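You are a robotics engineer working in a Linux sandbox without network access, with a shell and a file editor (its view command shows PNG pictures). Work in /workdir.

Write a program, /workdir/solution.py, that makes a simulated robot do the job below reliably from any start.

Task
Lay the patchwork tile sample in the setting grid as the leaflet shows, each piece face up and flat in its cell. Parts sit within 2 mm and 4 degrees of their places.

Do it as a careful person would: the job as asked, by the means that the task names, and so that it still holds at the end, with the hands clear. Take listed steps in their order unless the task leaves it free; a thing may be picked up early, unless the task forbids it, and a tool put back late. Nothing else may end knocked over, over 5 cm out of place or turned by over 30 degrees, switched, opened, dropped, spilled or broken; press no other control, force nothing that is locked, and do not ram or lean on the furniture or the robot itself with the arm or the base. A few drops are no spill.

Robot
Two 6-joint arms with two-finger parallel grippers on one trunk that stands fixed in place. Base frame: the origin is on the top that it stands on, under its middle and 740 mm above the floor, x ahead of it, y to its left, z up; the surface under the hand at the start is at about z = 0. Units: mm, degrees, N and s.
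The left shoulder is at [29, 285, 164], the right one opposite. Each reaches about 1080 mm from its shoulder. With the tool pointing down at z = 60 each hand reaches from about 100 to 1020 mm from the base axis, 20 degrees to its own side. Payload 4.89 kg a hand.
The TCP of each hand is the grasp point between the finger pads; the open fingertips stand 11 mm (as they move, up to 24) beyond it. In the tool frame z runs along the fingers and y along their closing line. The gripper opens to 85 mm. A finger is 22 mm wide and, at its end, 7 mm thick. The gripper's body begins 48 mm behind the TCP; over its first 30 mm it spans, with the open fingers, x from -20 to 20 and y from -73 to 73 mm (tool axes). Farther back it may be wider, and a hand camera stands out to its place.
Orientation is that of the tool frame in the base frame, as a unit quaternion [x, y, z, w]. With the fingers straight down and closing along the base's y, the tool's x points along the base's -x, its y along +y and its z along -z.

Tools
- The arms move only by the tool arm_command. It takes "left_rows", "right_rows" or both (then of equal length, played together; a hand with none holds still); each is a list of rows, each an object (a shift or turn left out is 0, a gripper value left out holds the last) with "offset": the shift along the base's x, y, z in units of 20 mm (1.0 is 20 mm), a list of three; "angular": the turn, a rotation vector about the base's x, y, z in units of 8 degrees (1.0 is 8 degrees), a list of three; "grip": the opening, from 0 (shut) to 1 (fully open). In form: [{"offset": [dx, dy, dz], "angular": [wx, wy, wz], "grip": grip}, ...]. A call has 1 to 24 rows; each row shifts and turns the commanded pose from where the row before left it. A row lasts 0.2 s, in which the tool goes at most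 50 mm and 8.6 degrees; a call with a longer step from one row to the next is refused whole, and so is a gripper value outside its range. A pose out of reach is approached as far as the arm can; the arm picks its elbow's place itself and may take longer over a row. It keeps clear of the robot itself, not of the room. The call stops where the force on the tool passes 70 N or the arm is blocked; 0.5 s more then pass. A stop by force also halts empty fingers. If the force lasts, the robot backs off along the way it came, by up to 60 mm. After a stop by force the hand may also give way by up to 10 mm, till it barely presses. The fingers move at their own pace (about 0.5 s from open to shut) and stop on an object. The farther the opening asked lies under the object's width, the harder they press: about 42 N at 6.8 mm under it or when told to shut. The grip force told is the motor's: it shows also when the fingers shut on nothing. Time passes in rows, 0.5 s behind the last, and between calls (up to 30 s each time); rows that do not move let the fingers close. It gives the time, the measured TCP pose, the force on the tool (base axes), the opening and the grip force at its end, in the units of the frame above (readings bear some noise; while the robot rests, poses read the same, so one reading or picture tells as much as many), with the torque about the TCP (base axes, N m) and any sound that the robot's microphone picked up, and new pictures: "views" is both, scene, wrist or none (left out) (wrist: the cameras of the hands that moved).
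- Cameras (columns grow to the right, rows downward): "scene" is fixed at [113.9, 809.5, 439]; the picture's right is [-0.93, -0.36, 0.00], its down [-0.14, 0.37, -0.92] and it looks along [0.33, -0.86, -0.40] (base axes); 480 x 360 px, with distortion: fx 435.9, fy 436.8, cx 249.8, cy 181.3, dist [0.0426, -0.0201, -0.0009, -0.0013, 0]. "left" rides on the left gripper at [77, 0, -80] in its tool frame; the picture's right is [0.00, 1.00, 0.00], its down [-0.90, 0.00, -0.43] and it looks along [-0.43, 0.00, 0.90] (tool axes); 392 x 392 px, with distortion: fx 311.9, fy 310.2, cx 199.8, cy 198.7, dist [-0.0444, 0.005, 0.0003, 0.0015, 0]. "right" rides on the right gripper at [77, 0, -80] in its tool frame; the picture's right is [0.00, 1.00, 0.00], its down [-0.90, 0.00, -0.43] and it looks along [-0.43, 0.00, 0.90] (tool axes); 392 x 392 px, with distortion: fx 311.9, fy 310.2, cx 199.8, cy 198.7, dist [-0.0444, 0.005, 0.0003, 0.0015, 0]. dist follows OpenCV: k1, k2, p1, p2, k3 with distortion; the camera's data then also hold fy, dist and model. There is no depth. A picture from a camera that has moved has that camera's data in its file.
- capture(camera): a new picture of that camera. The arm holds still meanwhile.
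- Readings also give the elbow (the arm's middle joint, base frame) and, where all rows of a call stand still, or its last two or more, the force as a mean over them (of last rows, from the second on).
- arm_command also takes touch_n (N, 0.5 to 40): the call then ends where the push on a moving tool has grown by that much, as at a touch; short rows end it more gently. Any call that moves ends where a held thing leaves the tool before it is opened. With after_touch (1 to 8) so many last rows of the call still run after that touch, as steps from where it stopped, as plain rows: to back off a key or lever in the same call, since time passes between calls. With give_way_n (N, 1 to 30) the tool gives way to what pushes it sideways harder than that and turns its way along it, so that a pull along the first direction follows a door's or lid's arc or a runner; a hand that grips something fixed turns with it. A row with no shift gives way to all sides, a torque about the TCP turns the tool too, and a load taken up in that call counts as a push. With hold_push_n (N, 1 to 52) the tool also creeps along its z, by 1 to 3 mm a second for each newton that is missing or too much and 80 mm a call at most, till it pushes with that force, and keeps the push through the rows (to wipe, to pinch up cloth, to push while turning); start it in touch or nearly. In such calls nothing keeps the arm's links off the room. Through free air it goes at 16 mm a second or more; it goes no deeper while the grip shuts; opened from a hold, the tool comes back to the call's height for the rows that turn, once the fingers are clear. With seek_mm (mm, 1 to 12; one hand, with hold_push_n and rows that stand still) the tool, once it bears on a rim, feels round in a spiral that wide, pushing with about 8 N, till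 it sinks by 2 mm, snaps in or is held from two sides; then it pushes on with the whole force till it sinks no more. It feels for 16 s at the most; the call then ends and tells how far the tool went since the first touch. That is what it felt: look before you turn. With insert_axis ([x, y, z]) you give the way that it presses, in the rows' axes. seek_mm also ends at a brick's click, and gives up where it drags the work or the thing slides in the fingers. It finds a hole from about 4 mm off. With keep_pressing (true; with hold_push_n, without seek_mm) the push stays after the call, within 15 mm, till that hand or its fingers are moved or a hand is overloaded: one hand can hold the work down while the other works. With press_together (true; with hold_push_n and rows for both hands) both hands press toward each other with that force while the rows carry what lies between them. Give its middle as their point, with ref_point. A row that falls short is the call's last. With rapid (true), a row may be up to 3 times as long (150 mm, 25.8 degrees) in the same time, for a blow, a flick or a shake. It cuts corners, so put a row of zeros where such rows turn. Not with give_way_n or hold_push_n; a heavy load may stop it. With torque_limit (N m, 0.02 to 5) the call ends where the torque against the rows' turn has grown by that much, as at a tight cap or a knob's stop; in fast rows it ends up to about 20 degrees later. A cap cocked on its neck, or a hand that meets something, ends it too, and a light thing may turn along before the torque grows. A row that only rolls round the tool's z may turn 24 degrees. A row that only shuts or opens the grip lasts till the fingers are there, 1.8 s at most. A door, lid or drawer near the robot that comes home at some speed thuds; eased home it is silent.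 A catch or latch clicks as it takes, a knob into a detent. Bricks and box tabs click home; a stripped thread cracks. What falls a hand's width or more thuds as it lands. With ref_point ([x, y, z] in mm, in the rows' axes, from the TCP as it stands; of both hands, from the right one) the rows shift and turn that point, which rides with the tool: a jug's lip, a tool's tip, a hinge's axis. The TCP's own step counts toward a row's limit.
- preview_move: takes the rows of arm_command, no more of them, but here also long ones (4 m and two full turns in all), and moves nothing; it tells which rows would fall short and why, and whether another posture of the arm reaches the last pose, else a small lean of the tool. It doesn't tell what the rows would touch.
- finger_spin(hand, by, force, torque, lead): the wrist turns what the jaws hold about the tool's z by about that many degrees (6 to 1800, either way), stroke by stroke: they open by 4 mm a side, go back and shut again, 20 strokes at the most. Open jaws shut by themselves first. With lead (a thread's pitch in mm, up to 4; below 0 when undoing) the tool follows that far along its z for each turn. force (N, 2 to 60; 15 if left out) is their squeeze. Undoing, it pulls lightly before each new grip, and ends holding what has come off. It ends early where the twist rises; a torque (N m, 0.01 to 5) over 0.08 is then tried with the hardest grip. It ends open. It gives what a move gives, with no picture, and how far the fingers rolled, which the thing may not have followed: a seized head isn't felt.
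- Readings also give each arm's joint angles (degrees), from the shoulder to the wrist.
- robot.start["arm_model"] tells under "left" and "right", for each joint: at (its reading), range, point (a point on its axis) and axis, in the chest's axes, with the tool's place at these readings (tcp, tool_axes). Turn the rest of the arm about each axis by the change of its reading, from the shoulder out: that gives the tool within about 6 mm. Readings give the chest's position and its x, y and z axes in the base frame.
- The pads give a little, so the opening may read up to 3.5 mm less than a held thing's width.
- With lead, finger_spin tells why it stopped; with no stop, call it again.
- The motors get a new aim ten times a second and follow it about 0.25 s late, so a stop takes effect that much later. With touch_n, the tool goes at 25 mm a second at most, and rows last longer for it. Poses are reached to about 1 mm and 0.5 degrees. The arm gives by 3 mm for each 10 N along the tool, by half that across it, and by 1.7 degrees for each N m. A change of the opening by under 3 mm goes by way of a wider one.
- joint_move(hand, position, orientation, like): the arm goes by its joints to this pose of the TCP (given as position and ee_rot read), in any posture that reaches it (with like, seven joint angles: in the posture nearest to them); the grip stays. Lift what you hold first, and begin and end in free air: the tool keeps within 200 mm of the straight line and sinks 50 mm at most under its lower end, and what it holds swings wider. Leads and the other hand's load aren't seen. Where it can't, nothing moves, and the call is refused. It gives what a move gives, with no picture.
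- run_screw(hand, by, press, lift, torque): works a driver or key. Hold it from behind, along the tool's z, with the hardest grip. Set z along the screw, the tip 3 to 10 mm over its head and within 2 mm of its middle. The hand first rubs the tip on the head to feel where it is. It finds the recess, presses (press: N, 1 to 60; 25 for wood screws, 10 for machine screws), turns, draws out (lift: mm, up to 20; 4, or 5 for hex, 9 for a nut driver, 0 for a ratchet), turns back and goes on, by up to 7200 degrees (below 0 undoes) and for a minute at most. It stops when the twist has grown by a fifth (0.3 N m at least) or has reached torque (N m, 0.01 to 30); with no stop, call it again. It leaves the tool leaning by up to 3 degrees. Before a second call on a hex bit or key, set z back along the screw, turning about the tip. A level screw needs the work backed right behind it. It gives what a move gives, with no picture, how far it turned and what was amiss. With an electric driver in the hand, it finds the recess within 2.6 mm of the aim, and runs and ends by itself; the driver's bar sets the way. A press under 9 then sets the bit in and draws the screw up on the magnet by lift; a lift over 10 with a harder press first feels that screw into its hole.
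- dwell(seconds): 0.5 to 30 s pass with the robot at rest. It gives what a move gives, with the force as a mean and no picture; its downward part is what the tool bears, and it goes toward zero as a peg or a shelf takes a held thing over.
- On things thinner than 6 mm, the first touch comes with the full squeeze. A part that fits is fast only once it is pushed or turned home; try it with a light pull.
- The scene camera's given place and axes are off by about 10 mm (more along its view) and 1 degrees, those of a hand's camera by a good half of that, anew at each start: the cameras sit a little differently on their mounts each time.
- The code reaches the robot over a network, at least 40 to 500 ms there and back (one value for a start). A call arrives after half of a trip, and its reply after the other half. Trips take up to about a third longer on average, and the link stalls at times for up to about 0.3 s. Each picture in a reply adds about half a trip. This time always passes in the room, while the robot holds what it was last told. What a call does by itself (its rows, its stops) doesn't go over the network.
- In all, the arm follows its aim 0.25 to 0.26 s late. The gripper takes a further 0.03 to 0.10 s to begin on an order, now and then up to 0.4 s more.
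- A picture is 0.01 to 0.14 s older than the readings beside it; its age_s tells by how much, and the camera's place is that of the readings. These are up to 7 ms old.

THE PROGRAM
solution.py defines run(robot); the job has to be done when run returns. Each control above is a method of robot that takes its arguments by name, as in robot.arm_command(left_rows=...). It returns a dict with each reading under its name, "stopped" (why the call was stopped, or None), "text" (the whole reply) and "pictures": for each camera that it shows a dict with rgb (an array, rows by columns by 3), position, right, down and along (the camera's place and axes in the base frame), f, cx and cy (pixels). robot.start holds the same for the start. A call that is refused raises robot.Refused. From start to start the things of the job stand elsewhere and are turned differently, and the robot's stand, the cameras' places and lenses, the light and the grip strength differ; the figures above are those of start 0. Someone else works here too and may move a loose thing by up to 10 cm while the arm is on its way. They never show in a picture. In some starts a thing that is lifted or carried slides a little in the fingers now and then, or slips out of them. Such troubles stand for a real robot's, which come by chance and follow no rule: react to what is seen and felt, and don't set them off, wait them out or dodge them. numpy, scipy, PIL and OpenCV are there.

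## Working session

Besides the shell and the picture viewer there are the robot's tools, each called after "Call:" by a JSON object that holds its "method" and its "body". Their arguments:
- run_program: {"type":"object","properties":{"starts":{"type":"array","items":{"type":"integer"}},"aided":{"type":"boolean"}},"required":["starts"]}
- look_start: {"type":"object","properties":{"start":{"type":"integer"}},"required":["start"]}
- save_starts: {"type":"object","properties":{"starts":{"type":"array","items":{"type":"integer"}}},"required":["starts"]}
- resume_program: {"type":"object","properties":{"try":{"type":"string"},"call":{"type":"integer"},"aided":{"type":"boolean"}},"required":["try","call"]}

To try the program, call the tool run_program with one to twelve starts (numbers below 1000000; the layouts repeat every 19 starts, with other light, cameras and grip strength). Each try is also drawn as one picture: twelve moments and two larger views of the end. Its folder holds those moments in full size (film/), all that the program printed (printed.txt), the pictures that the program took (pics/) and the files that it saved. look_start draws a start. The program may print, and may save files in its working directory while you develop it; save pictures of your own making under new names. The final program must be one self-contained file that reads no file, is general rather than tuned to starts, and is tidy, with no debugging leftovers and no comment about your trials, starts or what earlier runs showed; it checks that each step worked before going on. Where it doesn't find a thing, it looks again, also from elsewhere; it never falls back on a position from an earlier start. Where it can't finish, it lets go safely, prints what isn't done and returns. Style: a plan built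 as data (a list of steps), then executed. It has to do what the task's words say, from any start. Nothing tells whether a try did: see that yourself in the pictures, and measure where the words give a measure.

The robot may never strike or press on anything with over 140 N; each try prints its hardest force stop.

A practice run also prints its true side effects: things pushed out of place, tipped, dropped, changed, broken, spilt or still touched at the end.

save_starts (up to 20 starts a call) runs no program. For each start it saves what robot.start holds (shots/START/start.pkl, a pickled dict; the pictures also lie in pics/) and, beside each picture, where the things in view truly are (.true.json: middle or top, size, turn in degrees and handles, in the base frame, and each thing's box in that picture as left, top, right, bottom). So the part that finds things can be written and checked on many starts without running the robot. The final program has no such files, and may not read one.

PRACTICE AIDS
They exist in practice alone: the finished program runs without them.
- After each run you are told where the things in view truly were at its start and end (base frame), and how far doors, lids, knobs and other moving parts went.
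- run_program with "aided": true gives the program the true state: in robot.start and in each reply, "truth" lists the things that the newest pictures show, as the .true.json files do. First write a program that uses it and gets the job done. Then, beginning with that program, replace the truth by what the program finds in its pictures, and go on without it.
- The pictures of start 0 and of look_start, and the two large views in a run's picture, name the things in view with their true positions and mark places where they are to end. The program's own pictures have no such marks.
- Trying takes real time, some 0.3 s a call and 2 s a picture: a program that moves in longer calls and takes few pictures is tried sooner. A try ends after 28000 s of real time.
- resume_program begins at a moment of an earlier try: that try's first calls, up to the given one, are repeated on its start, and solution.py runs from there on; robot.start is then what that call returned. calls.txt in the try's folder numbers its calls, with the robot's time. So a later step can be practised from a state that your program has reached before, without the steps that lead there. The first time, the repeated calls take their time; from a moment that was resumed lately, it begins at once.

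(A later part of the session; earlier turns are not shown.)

View /workdir/runs/002_start1/pics/000_scene.png

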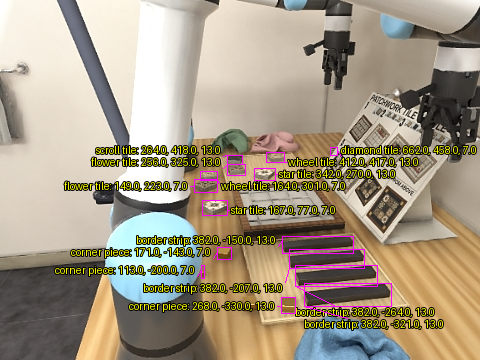

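```bash
cd /workdir; python3 -c "
import json,pickle
for s in range(19):
    th={}
    for c in ['scene','left','right']:
        for t in json.load(open(f'shots/{s}/pics/000_{c}.true.json'))['things']:
            th[(t['name'],str(t.get('centre')))]=t
    for t in th.values():
        if t['name'].split()[0] not in 'border corner diamond flower scroll star wheel' or 'foot_top_z' not in t or set(t)-{'name','centre','size','yaw','tilt','foot_top_z','box'}: print(s,t)
    if s>=13:
      print('start',s,len(th))
      print('   '+'; '.join(f\"{t['name'].split()[0]} {t['centre'][0]:.0f},{t['centre'][1]:.0f},{t['centre'][2]:.0f} y{t['yaw']:.0f}\"+(f' tilt{t[\"tilt\"]}' if t.get('tilt') else '') for t in sorted(th.values(),key=lambda t:t['name'])))
"
python3 -c "
import pickle,numpy as np,cv2
ims=[]
for s in range(19):
    d=pickle.load(open(f'shots/{s}/start.pkl','rb'))
    for c in ['left','right']:
        im=d['pictures'][c]['rgb'].copy()
        cv2.putText(im,str(s)+c[0],(5,20),0,0.7,(255,255,0),2)
        ims.append(im)
for k in range(0,38,12):
    g=ims[k:k+12]
    while len(g)<12:g.append(ims[0]*0)
    cv2.imwrite(f'tmp/h{k//12}.png',np.vstack([np.hstack(g[:4]),np.hstack(g[4:8]),np.hstack(g[8:])])[:,:,::-1])
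"
```

```text
3 {'name': 'tile leaflet', 'centre': [625.0, -45.0, 133.0], 'size': [420.0, 193.0, 265.0], 'yaw': -91.0, 'tilt': 0, 'foot_top_z': [0.0, 265.0], 'box': [276, 25, 404, 327]}
7 {'name': 'tile leaflet', 'centre': [637.0, -115.0, 133.0], 'size': [420.0, 193.0, 265.0], 'yaw': -86.0, 'tilt': 0, 'foot_top_z': [0.0, 265.0]}
13 {'name': 'blue pyjama top', 'centre': [324.0, -700.0, 29.0], 'corners': [[226.0, -705.0, 6.0], [298.0, -806.0, 2.0], [420.0, -735.0, 2.0], [331.0, -602.0, 36.0]], 'top_z': 91.0, 'box': [178, 39, 390, 222]}
start 13 16Traceback (most recent call last):
  File "<string>", line 12, in <module>
    print('   '+'; '.join(f"{t['name'].split()[0]} {t['centre'][0]:.0f},{t['centre'][1]:.0f},{t['centre'][2]:.0f} y{t['yaw']:.0f}"+(f' tilt{t["tilt"]}' if t.get('tilt') else '') for t in sorted(th.values(),key=lambda t:t['name'])))
                ~~~~~~~~~^^^^^^^^^^^^^^^^^^^^^^^^^^^^^^^^^^^^^^^^^^^^^^^^^^^^^^^^^^^^^^^^^^^^^^^^^^^^^^^^^^^^^^^^^^^^^^^^^^^^^^^^^^^^^^^^^^^^^^^^^^^^^^^^^^^^^^^^^^^^^^^^^^^^^^^^^^^^^^^^^^^^^^^^^^^^^^^^^^^^^^^^^^^^^^^^^^^^^^^^^^^^^
  File "<string>", line 12, in <genexpr>
    print('   '+'; '.join(f"{t['name'].split()[0]} {t['centre'][0]:.0f},{t['centre'][1]:.0f},{t['centre'][2]:.0f} y{t['yaw']:.0f}"+(f' tilt{t["tilt"]}' if t.get('tilt') else '') for t in sorted(th.values(),key=lambda t:t['name'])))
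                                                                                                                    ~^^^^^^^
KeyError: 'yaw'
```

View /workdir/tmp/h0.png

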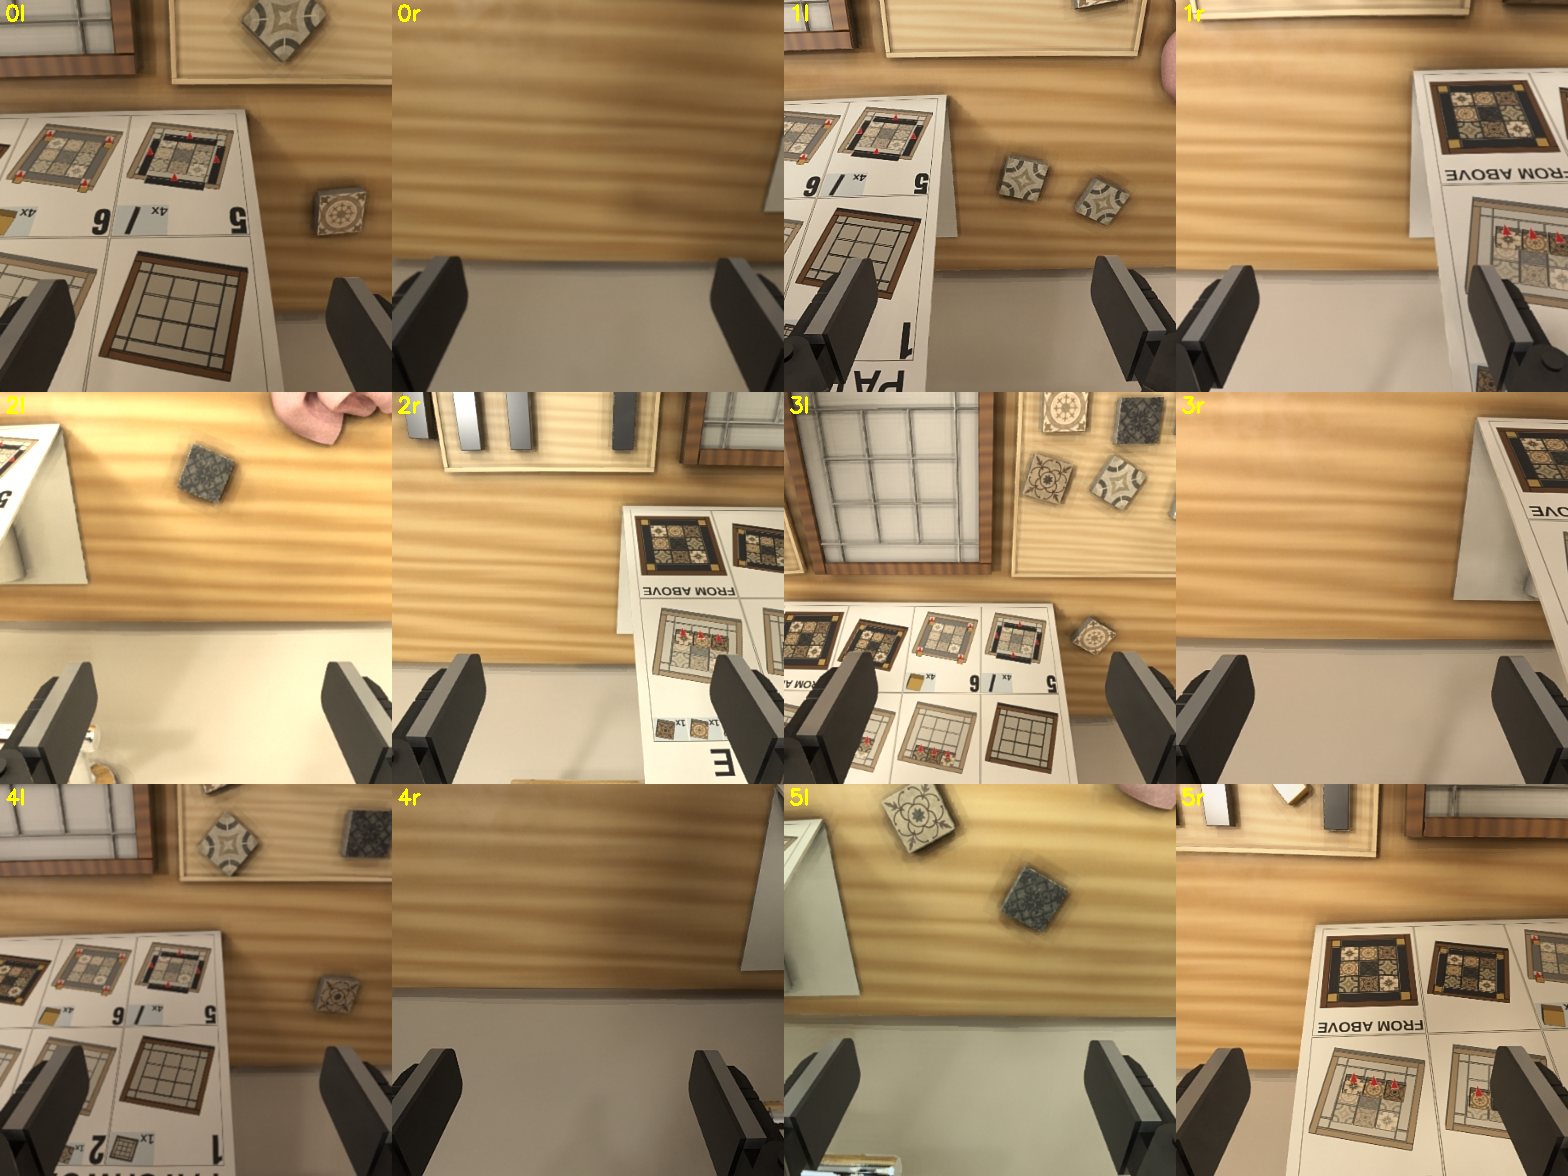

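View /workdir/tmp/h1.png

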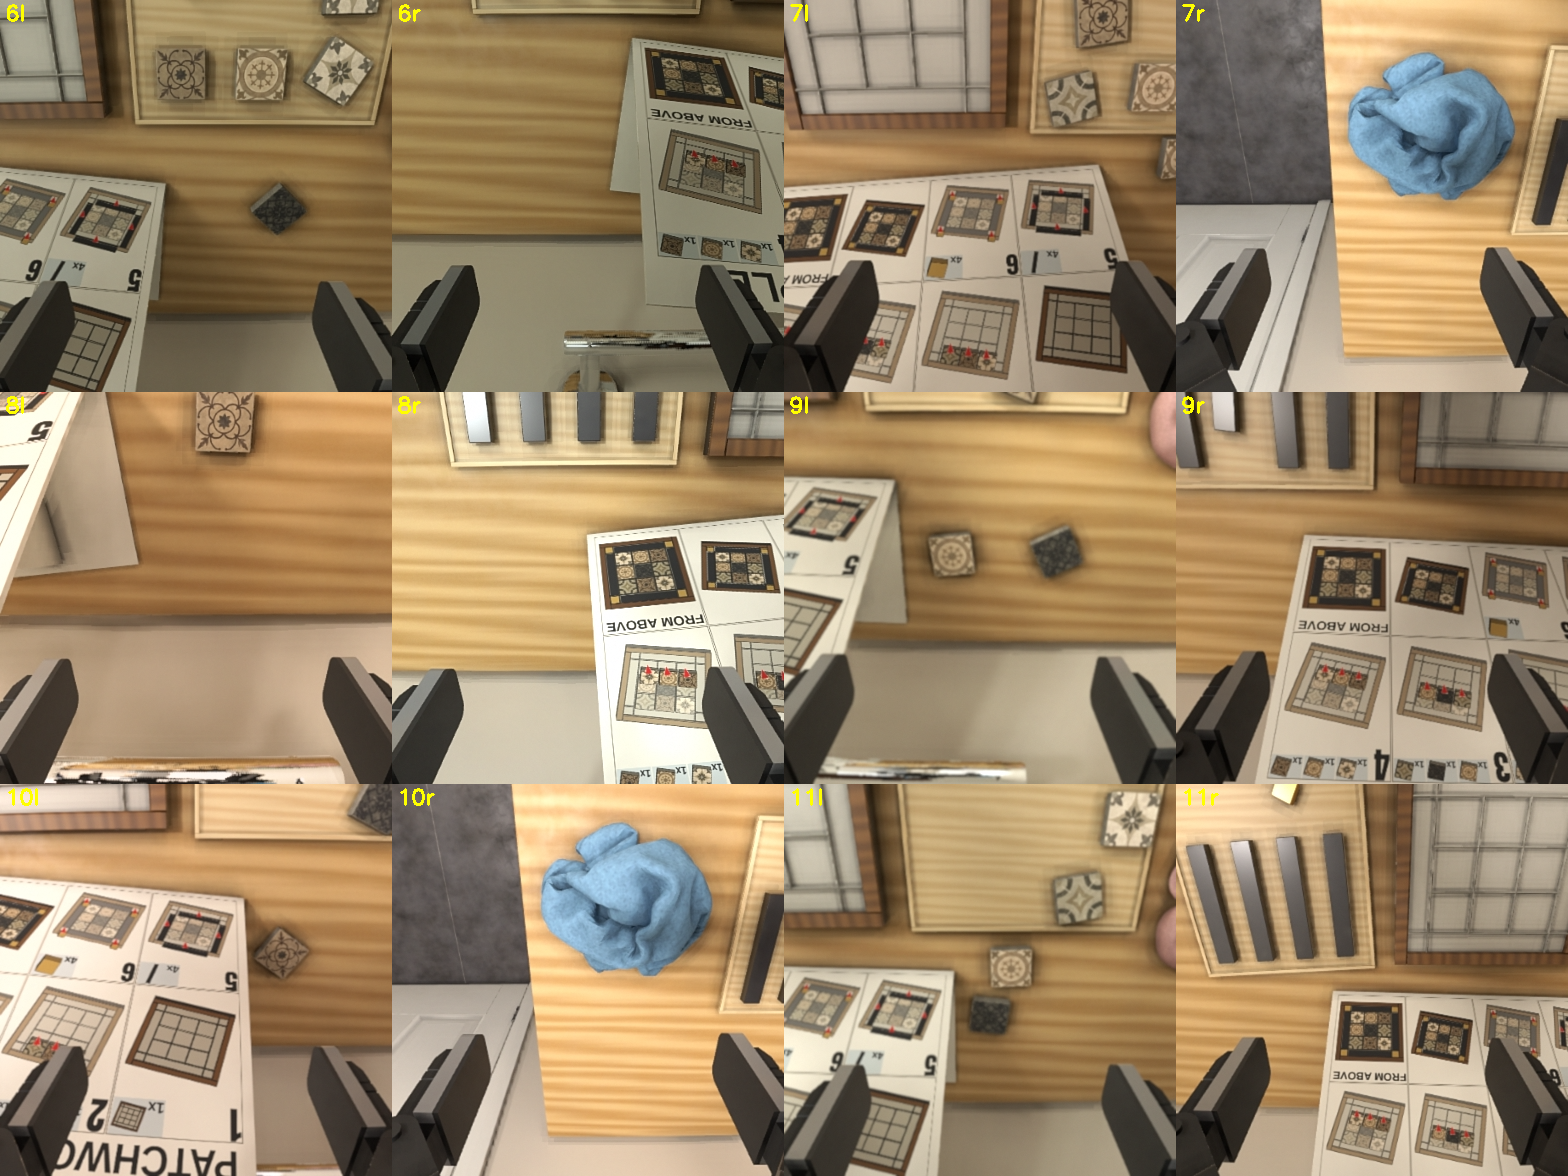

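```bash
cd /workdir; mkdir -p dev; cat > dev/base.py <<'EOF'
import numpy as np, pickle, cv2
from scipy.spatial.transform import Rotation as Rot
DOWN=np.array([[-1,0,0],[0,1,0],[0,0,-1.]])
def ori(yaw=0,pitch=0):
    return Rot.from_euler('z',yaw,degrees=True).as_matrix()@Rot.from_euler('y',-pitch,degrees=True).as_matrix()@DOWN
class X:
    def __init__(s,robot):
        s.r=robot; s.st=robot.start; s.n=0; s.log=[]
    def pose(s,h):
        return np.array(s.st[h+'_position']),Rot.from_quat(s.st[h+'_ee_rot']).as_matrix()
    def rows(s,h,p,R,grip=None,step=45,astep=8):
        p0,R0=s.pose(h)
        d=np.array(p,float)-p0; w=Rot.from_matrix(R@R0.T).as_rotvec(degrees=True)
        n=int(max(1,np.ceil(np.linalg.norm(d)/step),np.ceil(np.linalg.norm(w)/astep)))
        row={'offset':(d/n/20).tolist(),'angular':(w/n/8).tolist()}
        if grip is not None: row['grip']=grip
        return [dict(row) for i in range(n)]
    def cmd(s,h,rows,**k):
        while rows:
            s.st=s.r.arm_command(**{h+'_rows':rows[:24]},**k); rows=rows[24:]
            if s.st['stopped']: print('STOP',s.st['stopped']); break
        return s.st
    def move(s,h,p,R,grip=None,step=45,**k):
        s.cmd(h,s.rows(h,p,R,grip,step),**k)
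        q,Q=s.pose(h)
        print(h,'to',np.round(p,1),'err',np.round(q-p,1),np.round(Rot.from_matrix(Q@R.T).as_rotvec(degrees=True),2),'t',s.st['clock'])
    def cap(s,h,tag=''):
        o=s.r.capture(camera=h); pic=o['pictures'][h]
        s.log.append(dict(tag=tag,cam=h,pic=pic,st={k:v for k,v in s.st.items() if k!='pictures'},truth=o.get('truth')))
        return o
    def save(s):
        pickle.dump(s.log,open('log.pkl','wb'))
def cam_to_tcp(c,R):
    return np.array(c)-R@np.array([77,0,-80.])
EOF
cat dev/base.py > solution.py; cat >> solution.py <<'EOF'
def run(robot):
    x=X(robot)
    print([m for m in dir(robot) if not m.startswith('_')])
    x.move('left',[400,174,330],ori())
    x.move('right',[420,-404,330],ori())
    o=x.cap('left','a'); print(o['text']); print(o.keys())
    R=ori(0,33)
    for y in (130,20):
        for c in ([400,y,300],[370,y,200]):
            x.move('left',cam_to_tcp(c,R)+[0,0,0],R); x.cap('left','leaf')
    x.move('left',[300,250,300],ori())
    for y in (-60,-140):
        for c in ([400,y,300],[370,y,200]):
            x.move('right',cam_to_tcp(c,R)+[0,0,0],R); x.cap('right','leaf')
    x.move('right',[300,-300,300],ori())
    R=ori(0,-25.5)
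    for c in ([350,0,330],[350,0,220],[400,50,150]):
        x.move('left',cam_to_tcp(c,R),R); x.cap('left','grid')
    x.move('left',[350,200,200],ori())
    for c in ([350,285,300],[310,240,160],[265,307,130]):
        x.move('left',cam_to_tcp(c,R),R); x.cap('left','tray')
    print(x.st['text'])
    print(robot.preview_move(left_rows=[{'offset':[-10,0,-3]},{'offset':[-5,0,0]}]))
    x.save()
EOF
```

```text
(no output)
```

Call:
{"method": "run_program", "body": {"starts": [0], "aided": true}}

```text
start 0: the program ran to its end; ended at 33 s after 35 calls; force stops 0; side effects: none; picture: runs/003_start0/film.png
truly, at the start (base frame, mm): star tile middle [350.0, 285.0, 13.0], turned -92.0 degrees; flower tile middle [148.0, 196.0, 7.0], turned -132.0 degrees; diamond tile middle [431.0, 247.0, 13.0], turned 49.0 degrees; diamond tile middle [350.0, 203.0, 13.0], turned -92.0 degrees; scroll tile middle [265.0, 307.0, 13.0], turned -151.0 degrees; wheel tile middle [268.0, 203.0, 13.0], turned -88.0 degrees; flower tile middle [172.0, 84.0, 7.0], turned -153.0 degrees; wheel tile middle [621.0, 331.0, 7.0], turned -84.0 degrees; star tile middle [350.0, 367.0, 13.0], turned -88.0 degrees; border strip middle [382.0, -199.0, 13.0], turned -90.0 degrees; corner piece middle [212.0, -433.0, 7.0], turned -32.0 degrees; border strip middle [382.0, -256.0, 13.0], turned -90.0 degrees; corner piece middle [393.0, -431.0, 7.0], turned 175.0 degrees; border strip middle [382.0, -313.0, 13.0], turned -90.0 degrees; corner piece middle [156.0, -109.0, 7.0], turned -1.0 degrees; border strip middle [382.0, -370.0, 13.0], turned -90.0 degrees
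truly, at the end (base frame, mm): star tile middle [350.0, 285.0, 13.0], turned -92.0 degrees; flower tile middle [148.0, 196.0, 7.0], turned -132.0 degrees; diamond tile middle [431.0, 247.0, 13.0], turned 49.0 degrees; diamond tile middle [350.0, 203.0, 13.0], turned -92.0 degrees; scroll tile middle [265.0, 307.0, 13.0], turned -151.0 degrees; wheel tile middle [268.0, 203.0, 13.0], turned -88.0 degrees; flower tile middle [172.0, 84.0, 7.0], turned -153.0 degrees; wheel tile middle [621.0, 331.0, 7.0], turned -84.0 degrees; star tile middle [350.0, 367.0, 13.0], turned -88.0 degrees; border strip middle [382.0, -199.0, 13.0], turned -90.0 degrees; corner piece middle [212.0, -433.0, 7.0], turned -32.0 degrees; border strip middle [382.0, -256.0, 13.0], turned -90.0 degrees; corner piece middle [393.0, -431.0, 7.0], turned 175.0 degrees; border strip middle [382.0, -313.0, 13.0], turned -90.0 degrees; corner piece middle [156.0, -109.0, 7.0], turned -1.0 degrees; border strip middle [382.0, -370.0, 13.0], turned -90.0 degrees
robot's body; short by 100.0 mm and 0.0 degrees; no clear posture reaches the last pose from here)", 'left hand would fall short': "row 1, 2 (row 1: the arm would meet the robot's body; short by 100.0 mm and 0.0 degrees; no clear posture reaches the last pose from here)", 'truth': [{'name': 'star tile', 'centre': [350.0, 285.0, 13.0], 'size': [50.0, 50.0, 14.0], 'yaw': -92.0, 'tilt': 0, 'foot_top_z': [6.0, 20.0]}, {'name': 'flower tile', 'centre': [148.0, 196.0, 7.0], 'size': [50.0, 50.0, 14.0], 'yaw': -132.0, 'tilt': 0, 'foot_top_z': [0.0, 14.0]}, {'name': 'diamond tile', 'centre': [431.0, 247.0, 13.0], 'size': [50.0, 50.0, 14.0], 'yaw': 49.0, 'tilt': 0, 'foot_top_z': [6.0, 20.0]}, {'name': 'diamond tile', 'centre': [350.0, 203.0, 13.0], 'size':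 [50.0, 50.0, 14.0], 'yaw': -92.0, 'tilt': 0, 'foot_top_z': [6.0, 20.0]}, {'name': 'scroll tile', 'centre': [265.0, 307.0, 13.0], 'size': [50.0, 50.0, 14.0], 'yaw': -151.0, 'tilt': 0, 'foot_top_z': [6.0, 20.0]}, {'name': 'wheel tile', 'centre': [268.0, 203.0, 13.0], 'size': [50.0, 50.0, 14.0], 'yaw': -88.0, 'tilt': 0, 'foot_top_z': [6.0, 20.0]}, {'name': 'flower tile', 'centre': [172.0, 84.0, 7.0], 'size': [50.0, 50.0, 14.0], 'yaw': -153.0, 'tilt': 0, 'foot_top_z': [0.0, 14.0]}, {'name': 'wheel tile', 'centre': [621.0, 331.0, 7.0], 'size': [50.0, 50.0, 14.0], 'yaw': -84.0, 'tilt': 0, 'foot_top_z': [0.0, 14.0]}, {'name': 'star tile', 'centre': [350.0, 367.0, 13.0], 'size': [50.0, 50.0, 14.0], 'yaw': -88.0, 'tilt': 0, 'foot_top_z': [6.0, 20.0]}, {'name': 'border strip', 'centre': [382.0, -199.0, 13.0], 'size': [24.0, 158.0, 14.0], 'yaw': -90.0, 'tilt': 0, 'foot_top_z': [6.0, 20.0]}, {'name': 'corner piece', 'centre': [212.0, -433.0, 7.0], 'size': [24.0, 24.0, 14.0], 'yaw': -32.0, 'tilt': 0, 'foot_top_z': [0.0, 14.0]}, {'name': 'border strip', 'centre': [382.0, -256.0, 13.0], 'size': [24.0, 158.0, 14.0], 'yaw': -90.0, 'tilt': 0, 'foot_top_z': [6.0, 20.0]}, {'name': 'corner piece', 'centre': [393.0, -431.0, 7.0], 'size': [24.0, 24.0, 14.0], 'yaw': 175.0, 'tilt': 0, 'foot_top_z': [0.0, 14.0]}, {'name': 'border strip', 'centre': [382.0, -313.0, 13.0], 'size': [24.0, 158.0, 14.0], 'yaw': -90.0, 'tilt': 0, 'foot_top_z': [6.0, 20.0]}, {'name': 'corner piece', 'centre': [156.0, -109.0, 7.0], 'size': [24.0, 24.0, 14.0], 'yaw': -1.0, 'tilt': 0, 'foot_top_z': [0.0, 14.0]}, {'name': 'border strip', 'centre': [382.0, -370.0, 13.0], 'size': [24.0, 158.0, 14.0], 'yaw': -90.0, 'tilt': 0, 'foot_top_z': [6.0, 20.0]}], 'pictures': {}}
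```

```bash
cd /workdir; ls runs/003_start0 runs/003_start0/*/; cut -c1-600 runs/003_start0/printed.txt; cat runs/003_start0/calls.txt | head -20
cat > dev/mont.py <<'EOF'
import sys,pickle,numpy as np,cv2
def mont(ims,cols,path,scale=1,labels=None):
    ims=[cv2.resize(i,None,fx=scale,fy=scale,interpolation=cv2.INTER_CUBIC) if scale!=1 else i.copy() for i in ims]
    H=max(i.shape[0] for i in ims);W=max(i.shape[1] for i in ims)
    rows=(len(ims)+cols-1)//cols
    o=np.zeros((rows*H,cols*W,3),np.uint8)
    for k,i in enumerate(ims):
        i=np.ascontiguousarray(i)
        if i.ndim==2: i=np.dstack([i]*3)
        if labels: cv2.putText(i,str(labels[k]),(3,12),0,0.4,(255,255,0),1)
        o[k//cols*H:k//cols*H+i.shape[0],k%cols*W:k%cols*W+i.shape[1]]=i
    cv2.imwrite(path,o[:,:,::-1])
EOF
python3 -c "
import sys;sys.path.insert(0,'dev')
from mont import *
L=pickle.load(open('runs/003_start0/log.pkl','rb'))
mont([l['pic']['rgb'][::-1,::-1] for l in L if l['tag']=='leaf'][:4],2,'tmp/a.png',2)
mont([l['pic']['rgb'][::-1,::-1] for l in L if l['tag']=='leaf'][4:],2,'tmp/b.png',2)
mont([l['pic']['rgb'][::-1,::-1] for l in L if l['tag'] in('grid','tray')],3,'tmp/c.png',1.6)
"
```

```text
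runs/003_start0:
calls.txt
film
film.png
log.pkl
pics
printed.txt
solution.py

runs/003_start0/film/:
00_0s.png
01_5s.png
02_5s.png
03_12s.png
04_12s.png
05_17s.png
06_17s.png
07_23s.png
08_23s.png
09_30s.png
10_30s.png
11_33s.png

runs/003_start0/pics/:
000_left.json
000_left.png
000_right.json
000_right.png
000_scene.json
000_scene.png
003_left.json
003_left.png
005_left.json
005_left.png
008_left.json
008_left.png
010_left.json
010_left.png
012_left.json
012_left.png
016_right.json
016_right.png
018_right.json
018_right.png
021_right.json
021_right.png
023_right.json
023_right.png
027_left.json
027_left.png
029_left.json
029_left.png
031_left.json
031_left.png
035_left.json
035_left.png
037_left.json
037_left.png
039_left.json
039_left.png
['Refused', 'start']
left to [400 174 330] err [-0.7  2.3  0.3] [ 0.   -0.34  0.  ] t 1.4
right to [ 420 -404  330] err [-0.4 -0.1 -1.4] [ 0.   -0.34  0.  ] t 3.0
taken
dict_keys(['stopped', 'text', 'taken', 'truth', 'pictures'])
left to [508.1 130.  274.8] err [-1.1 -2.9 -0.8] [-0.03  0.37  0.11] t 4.9
left to [478.1 130.  174.8] err [2.9 0.6 1.3] [ 0.08 -0.1   0.14] t 6.3
left to [508.1  20.  274.8] err [-2.3  0.1 -0.8] [ 0.21  0.01 -0.3 ] t 8.0
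left to [478.1  20.  174.8] err [ 0.7  1.3 -0.4] [-0.39 -0.24  0.12] t 9.5
left to [300 250 300] err [-0.4  0.2  0.8] [-0.46 -0.34 -0.11] t 11.9
right to [508.1 -60.  274.8] err [1.2 0.9 0.2] [-0.19  0.23 -0.18] t 14.1
right to [478.1 -60.  174.8] err [-1.2 -0.6 -0. ] [ 0.26 -0.35  0.32] t 15.7
right to [ 508.1 -140.   274.8] err [-0.2 -0.4  0.3] [ 0.07  0.12 -0.22] t 17.2
right to [ 478.1 -140.   174.8] err [ 0.3 -3.1  0.8] [0.04 0.01 0.25] t 18.7
right to [ 300 -300  300] err [ 0.7  2.5 -0.1] [-0.23 -0.34  0.11] t 20.8
left to [385.1   0.  224.6] err [ 0.5 -2.2 -0.2] [ 0.03 -0.09  0.11] t 23.1
left to [385.1   0.  114.6] err [-0.3  0.5  0.6] [0.03 0.04 0.11] t 24.5
left to [435.1  50.   44.6] err [ 1.3  0.7 -1.7] [-0.05  0.15 -0.22] t 26.0
left to [350 200 200] err [-0.9  0.1 -0.3] [ 0.11 -0.46 -0.23] t 28.0
left to [385.1 285.  194.6] err [-0.5  0.2  2.5] [-0.4   0.04  0.32] t 29.5
left to [345.1 240.   54.6] err [ 0.  -2.4  1.9] [0.5  0.15 0.12] t 31.1
left to [300.1 307.   24.6] err [ 0.8 -0.8 -3.3] [-0.5  -0.09 -0.12] t 32.4
clock: 32.4
left_position: [300.9, 306.2, 21.3]
left_ee_rot: [0.002, 0.976, -0.004, -0.22]
left_wrist_force: [-0.3, -0.2, 0.2]
left_moment: [0.0, 0.02, -0.01]
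left_grip_width: 85.5
left_grip_force: 0.2
left_joint angles: [-3.6, 0.2, 0.0, 141.2, 116.1, 91.2, -3.6]
left_elbow: [62.0, 412.3, 589.6]
right_position: [301.1, -297.5, 299.7]
right_ee_rot: [-0.001, 1.0, -0.003, 0.001]
right_wrist_force: [0.1, 0.4, 1.1]
right_moment: [-0.03, 0.01, 0.03]
right_grip_width: 85.1
right_grip_force: 0.1
right_joint angles: [-2.5, -36.9, 0.0, 121.4, 84.6, 90.3, -2.6]
right_elbow: [-194.9, -401.4, 505.7]
left joints allow a turn about the tool's z of: [170.0, -170.0]
chest position: [-0.1, 0.1, 164.0]
chest axes: [[1.0, 0.0, 0.0], [0.0, 1.0, 0.0], [0.0, 0.0, 1.0]]
{'stopped': None, 'text': "left hand would fall short: row 1, 2 (row 1: the arm would meet the robot's body; short by 100.0 mm and 0.0 degrees; no clear posture reaches the last pose from here)", 'left hand would fall short': "row 1, 2 (row 1: the arm would meet the robot's body; short by 100.0 mm and 0.0 degrees; no clear posture reaches the last pose from here)", 'truth': [{'name': 'star tile', 'centre': [350.0, 285.0, 13.0], 'size': [50.0, 50.0, 14.0], 'yaw': -92.0, 'tilt': 0, 'foot_top_z': [6.0, 20.0]}, {'name': 'flower tile', 'centre': [148.0, 196.0, 7.0], 'size': [50.0, 50.0, 14.0], 'yaw
1 1.4 s arm_command
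2 3.0 s arm_command
3 3.2 s capture
4 4.9 s arm_command
5 5.0 s capture
6 6.3 s arm_command
7 6.5 s capture
8 8.0 s arm_command
9 8.2 s capture
10 9.5 s arm_command
11 9.6 s capture
12 11.9 s arm_command
13 14.1 s arm_command
14 14.3 s capture
15 15.7 s arm_command
16 15.8 s capture
17 17.2 s arm_command
18 17.4 s capture
19 18.7 s arm_command
20 18.8 s capture
```

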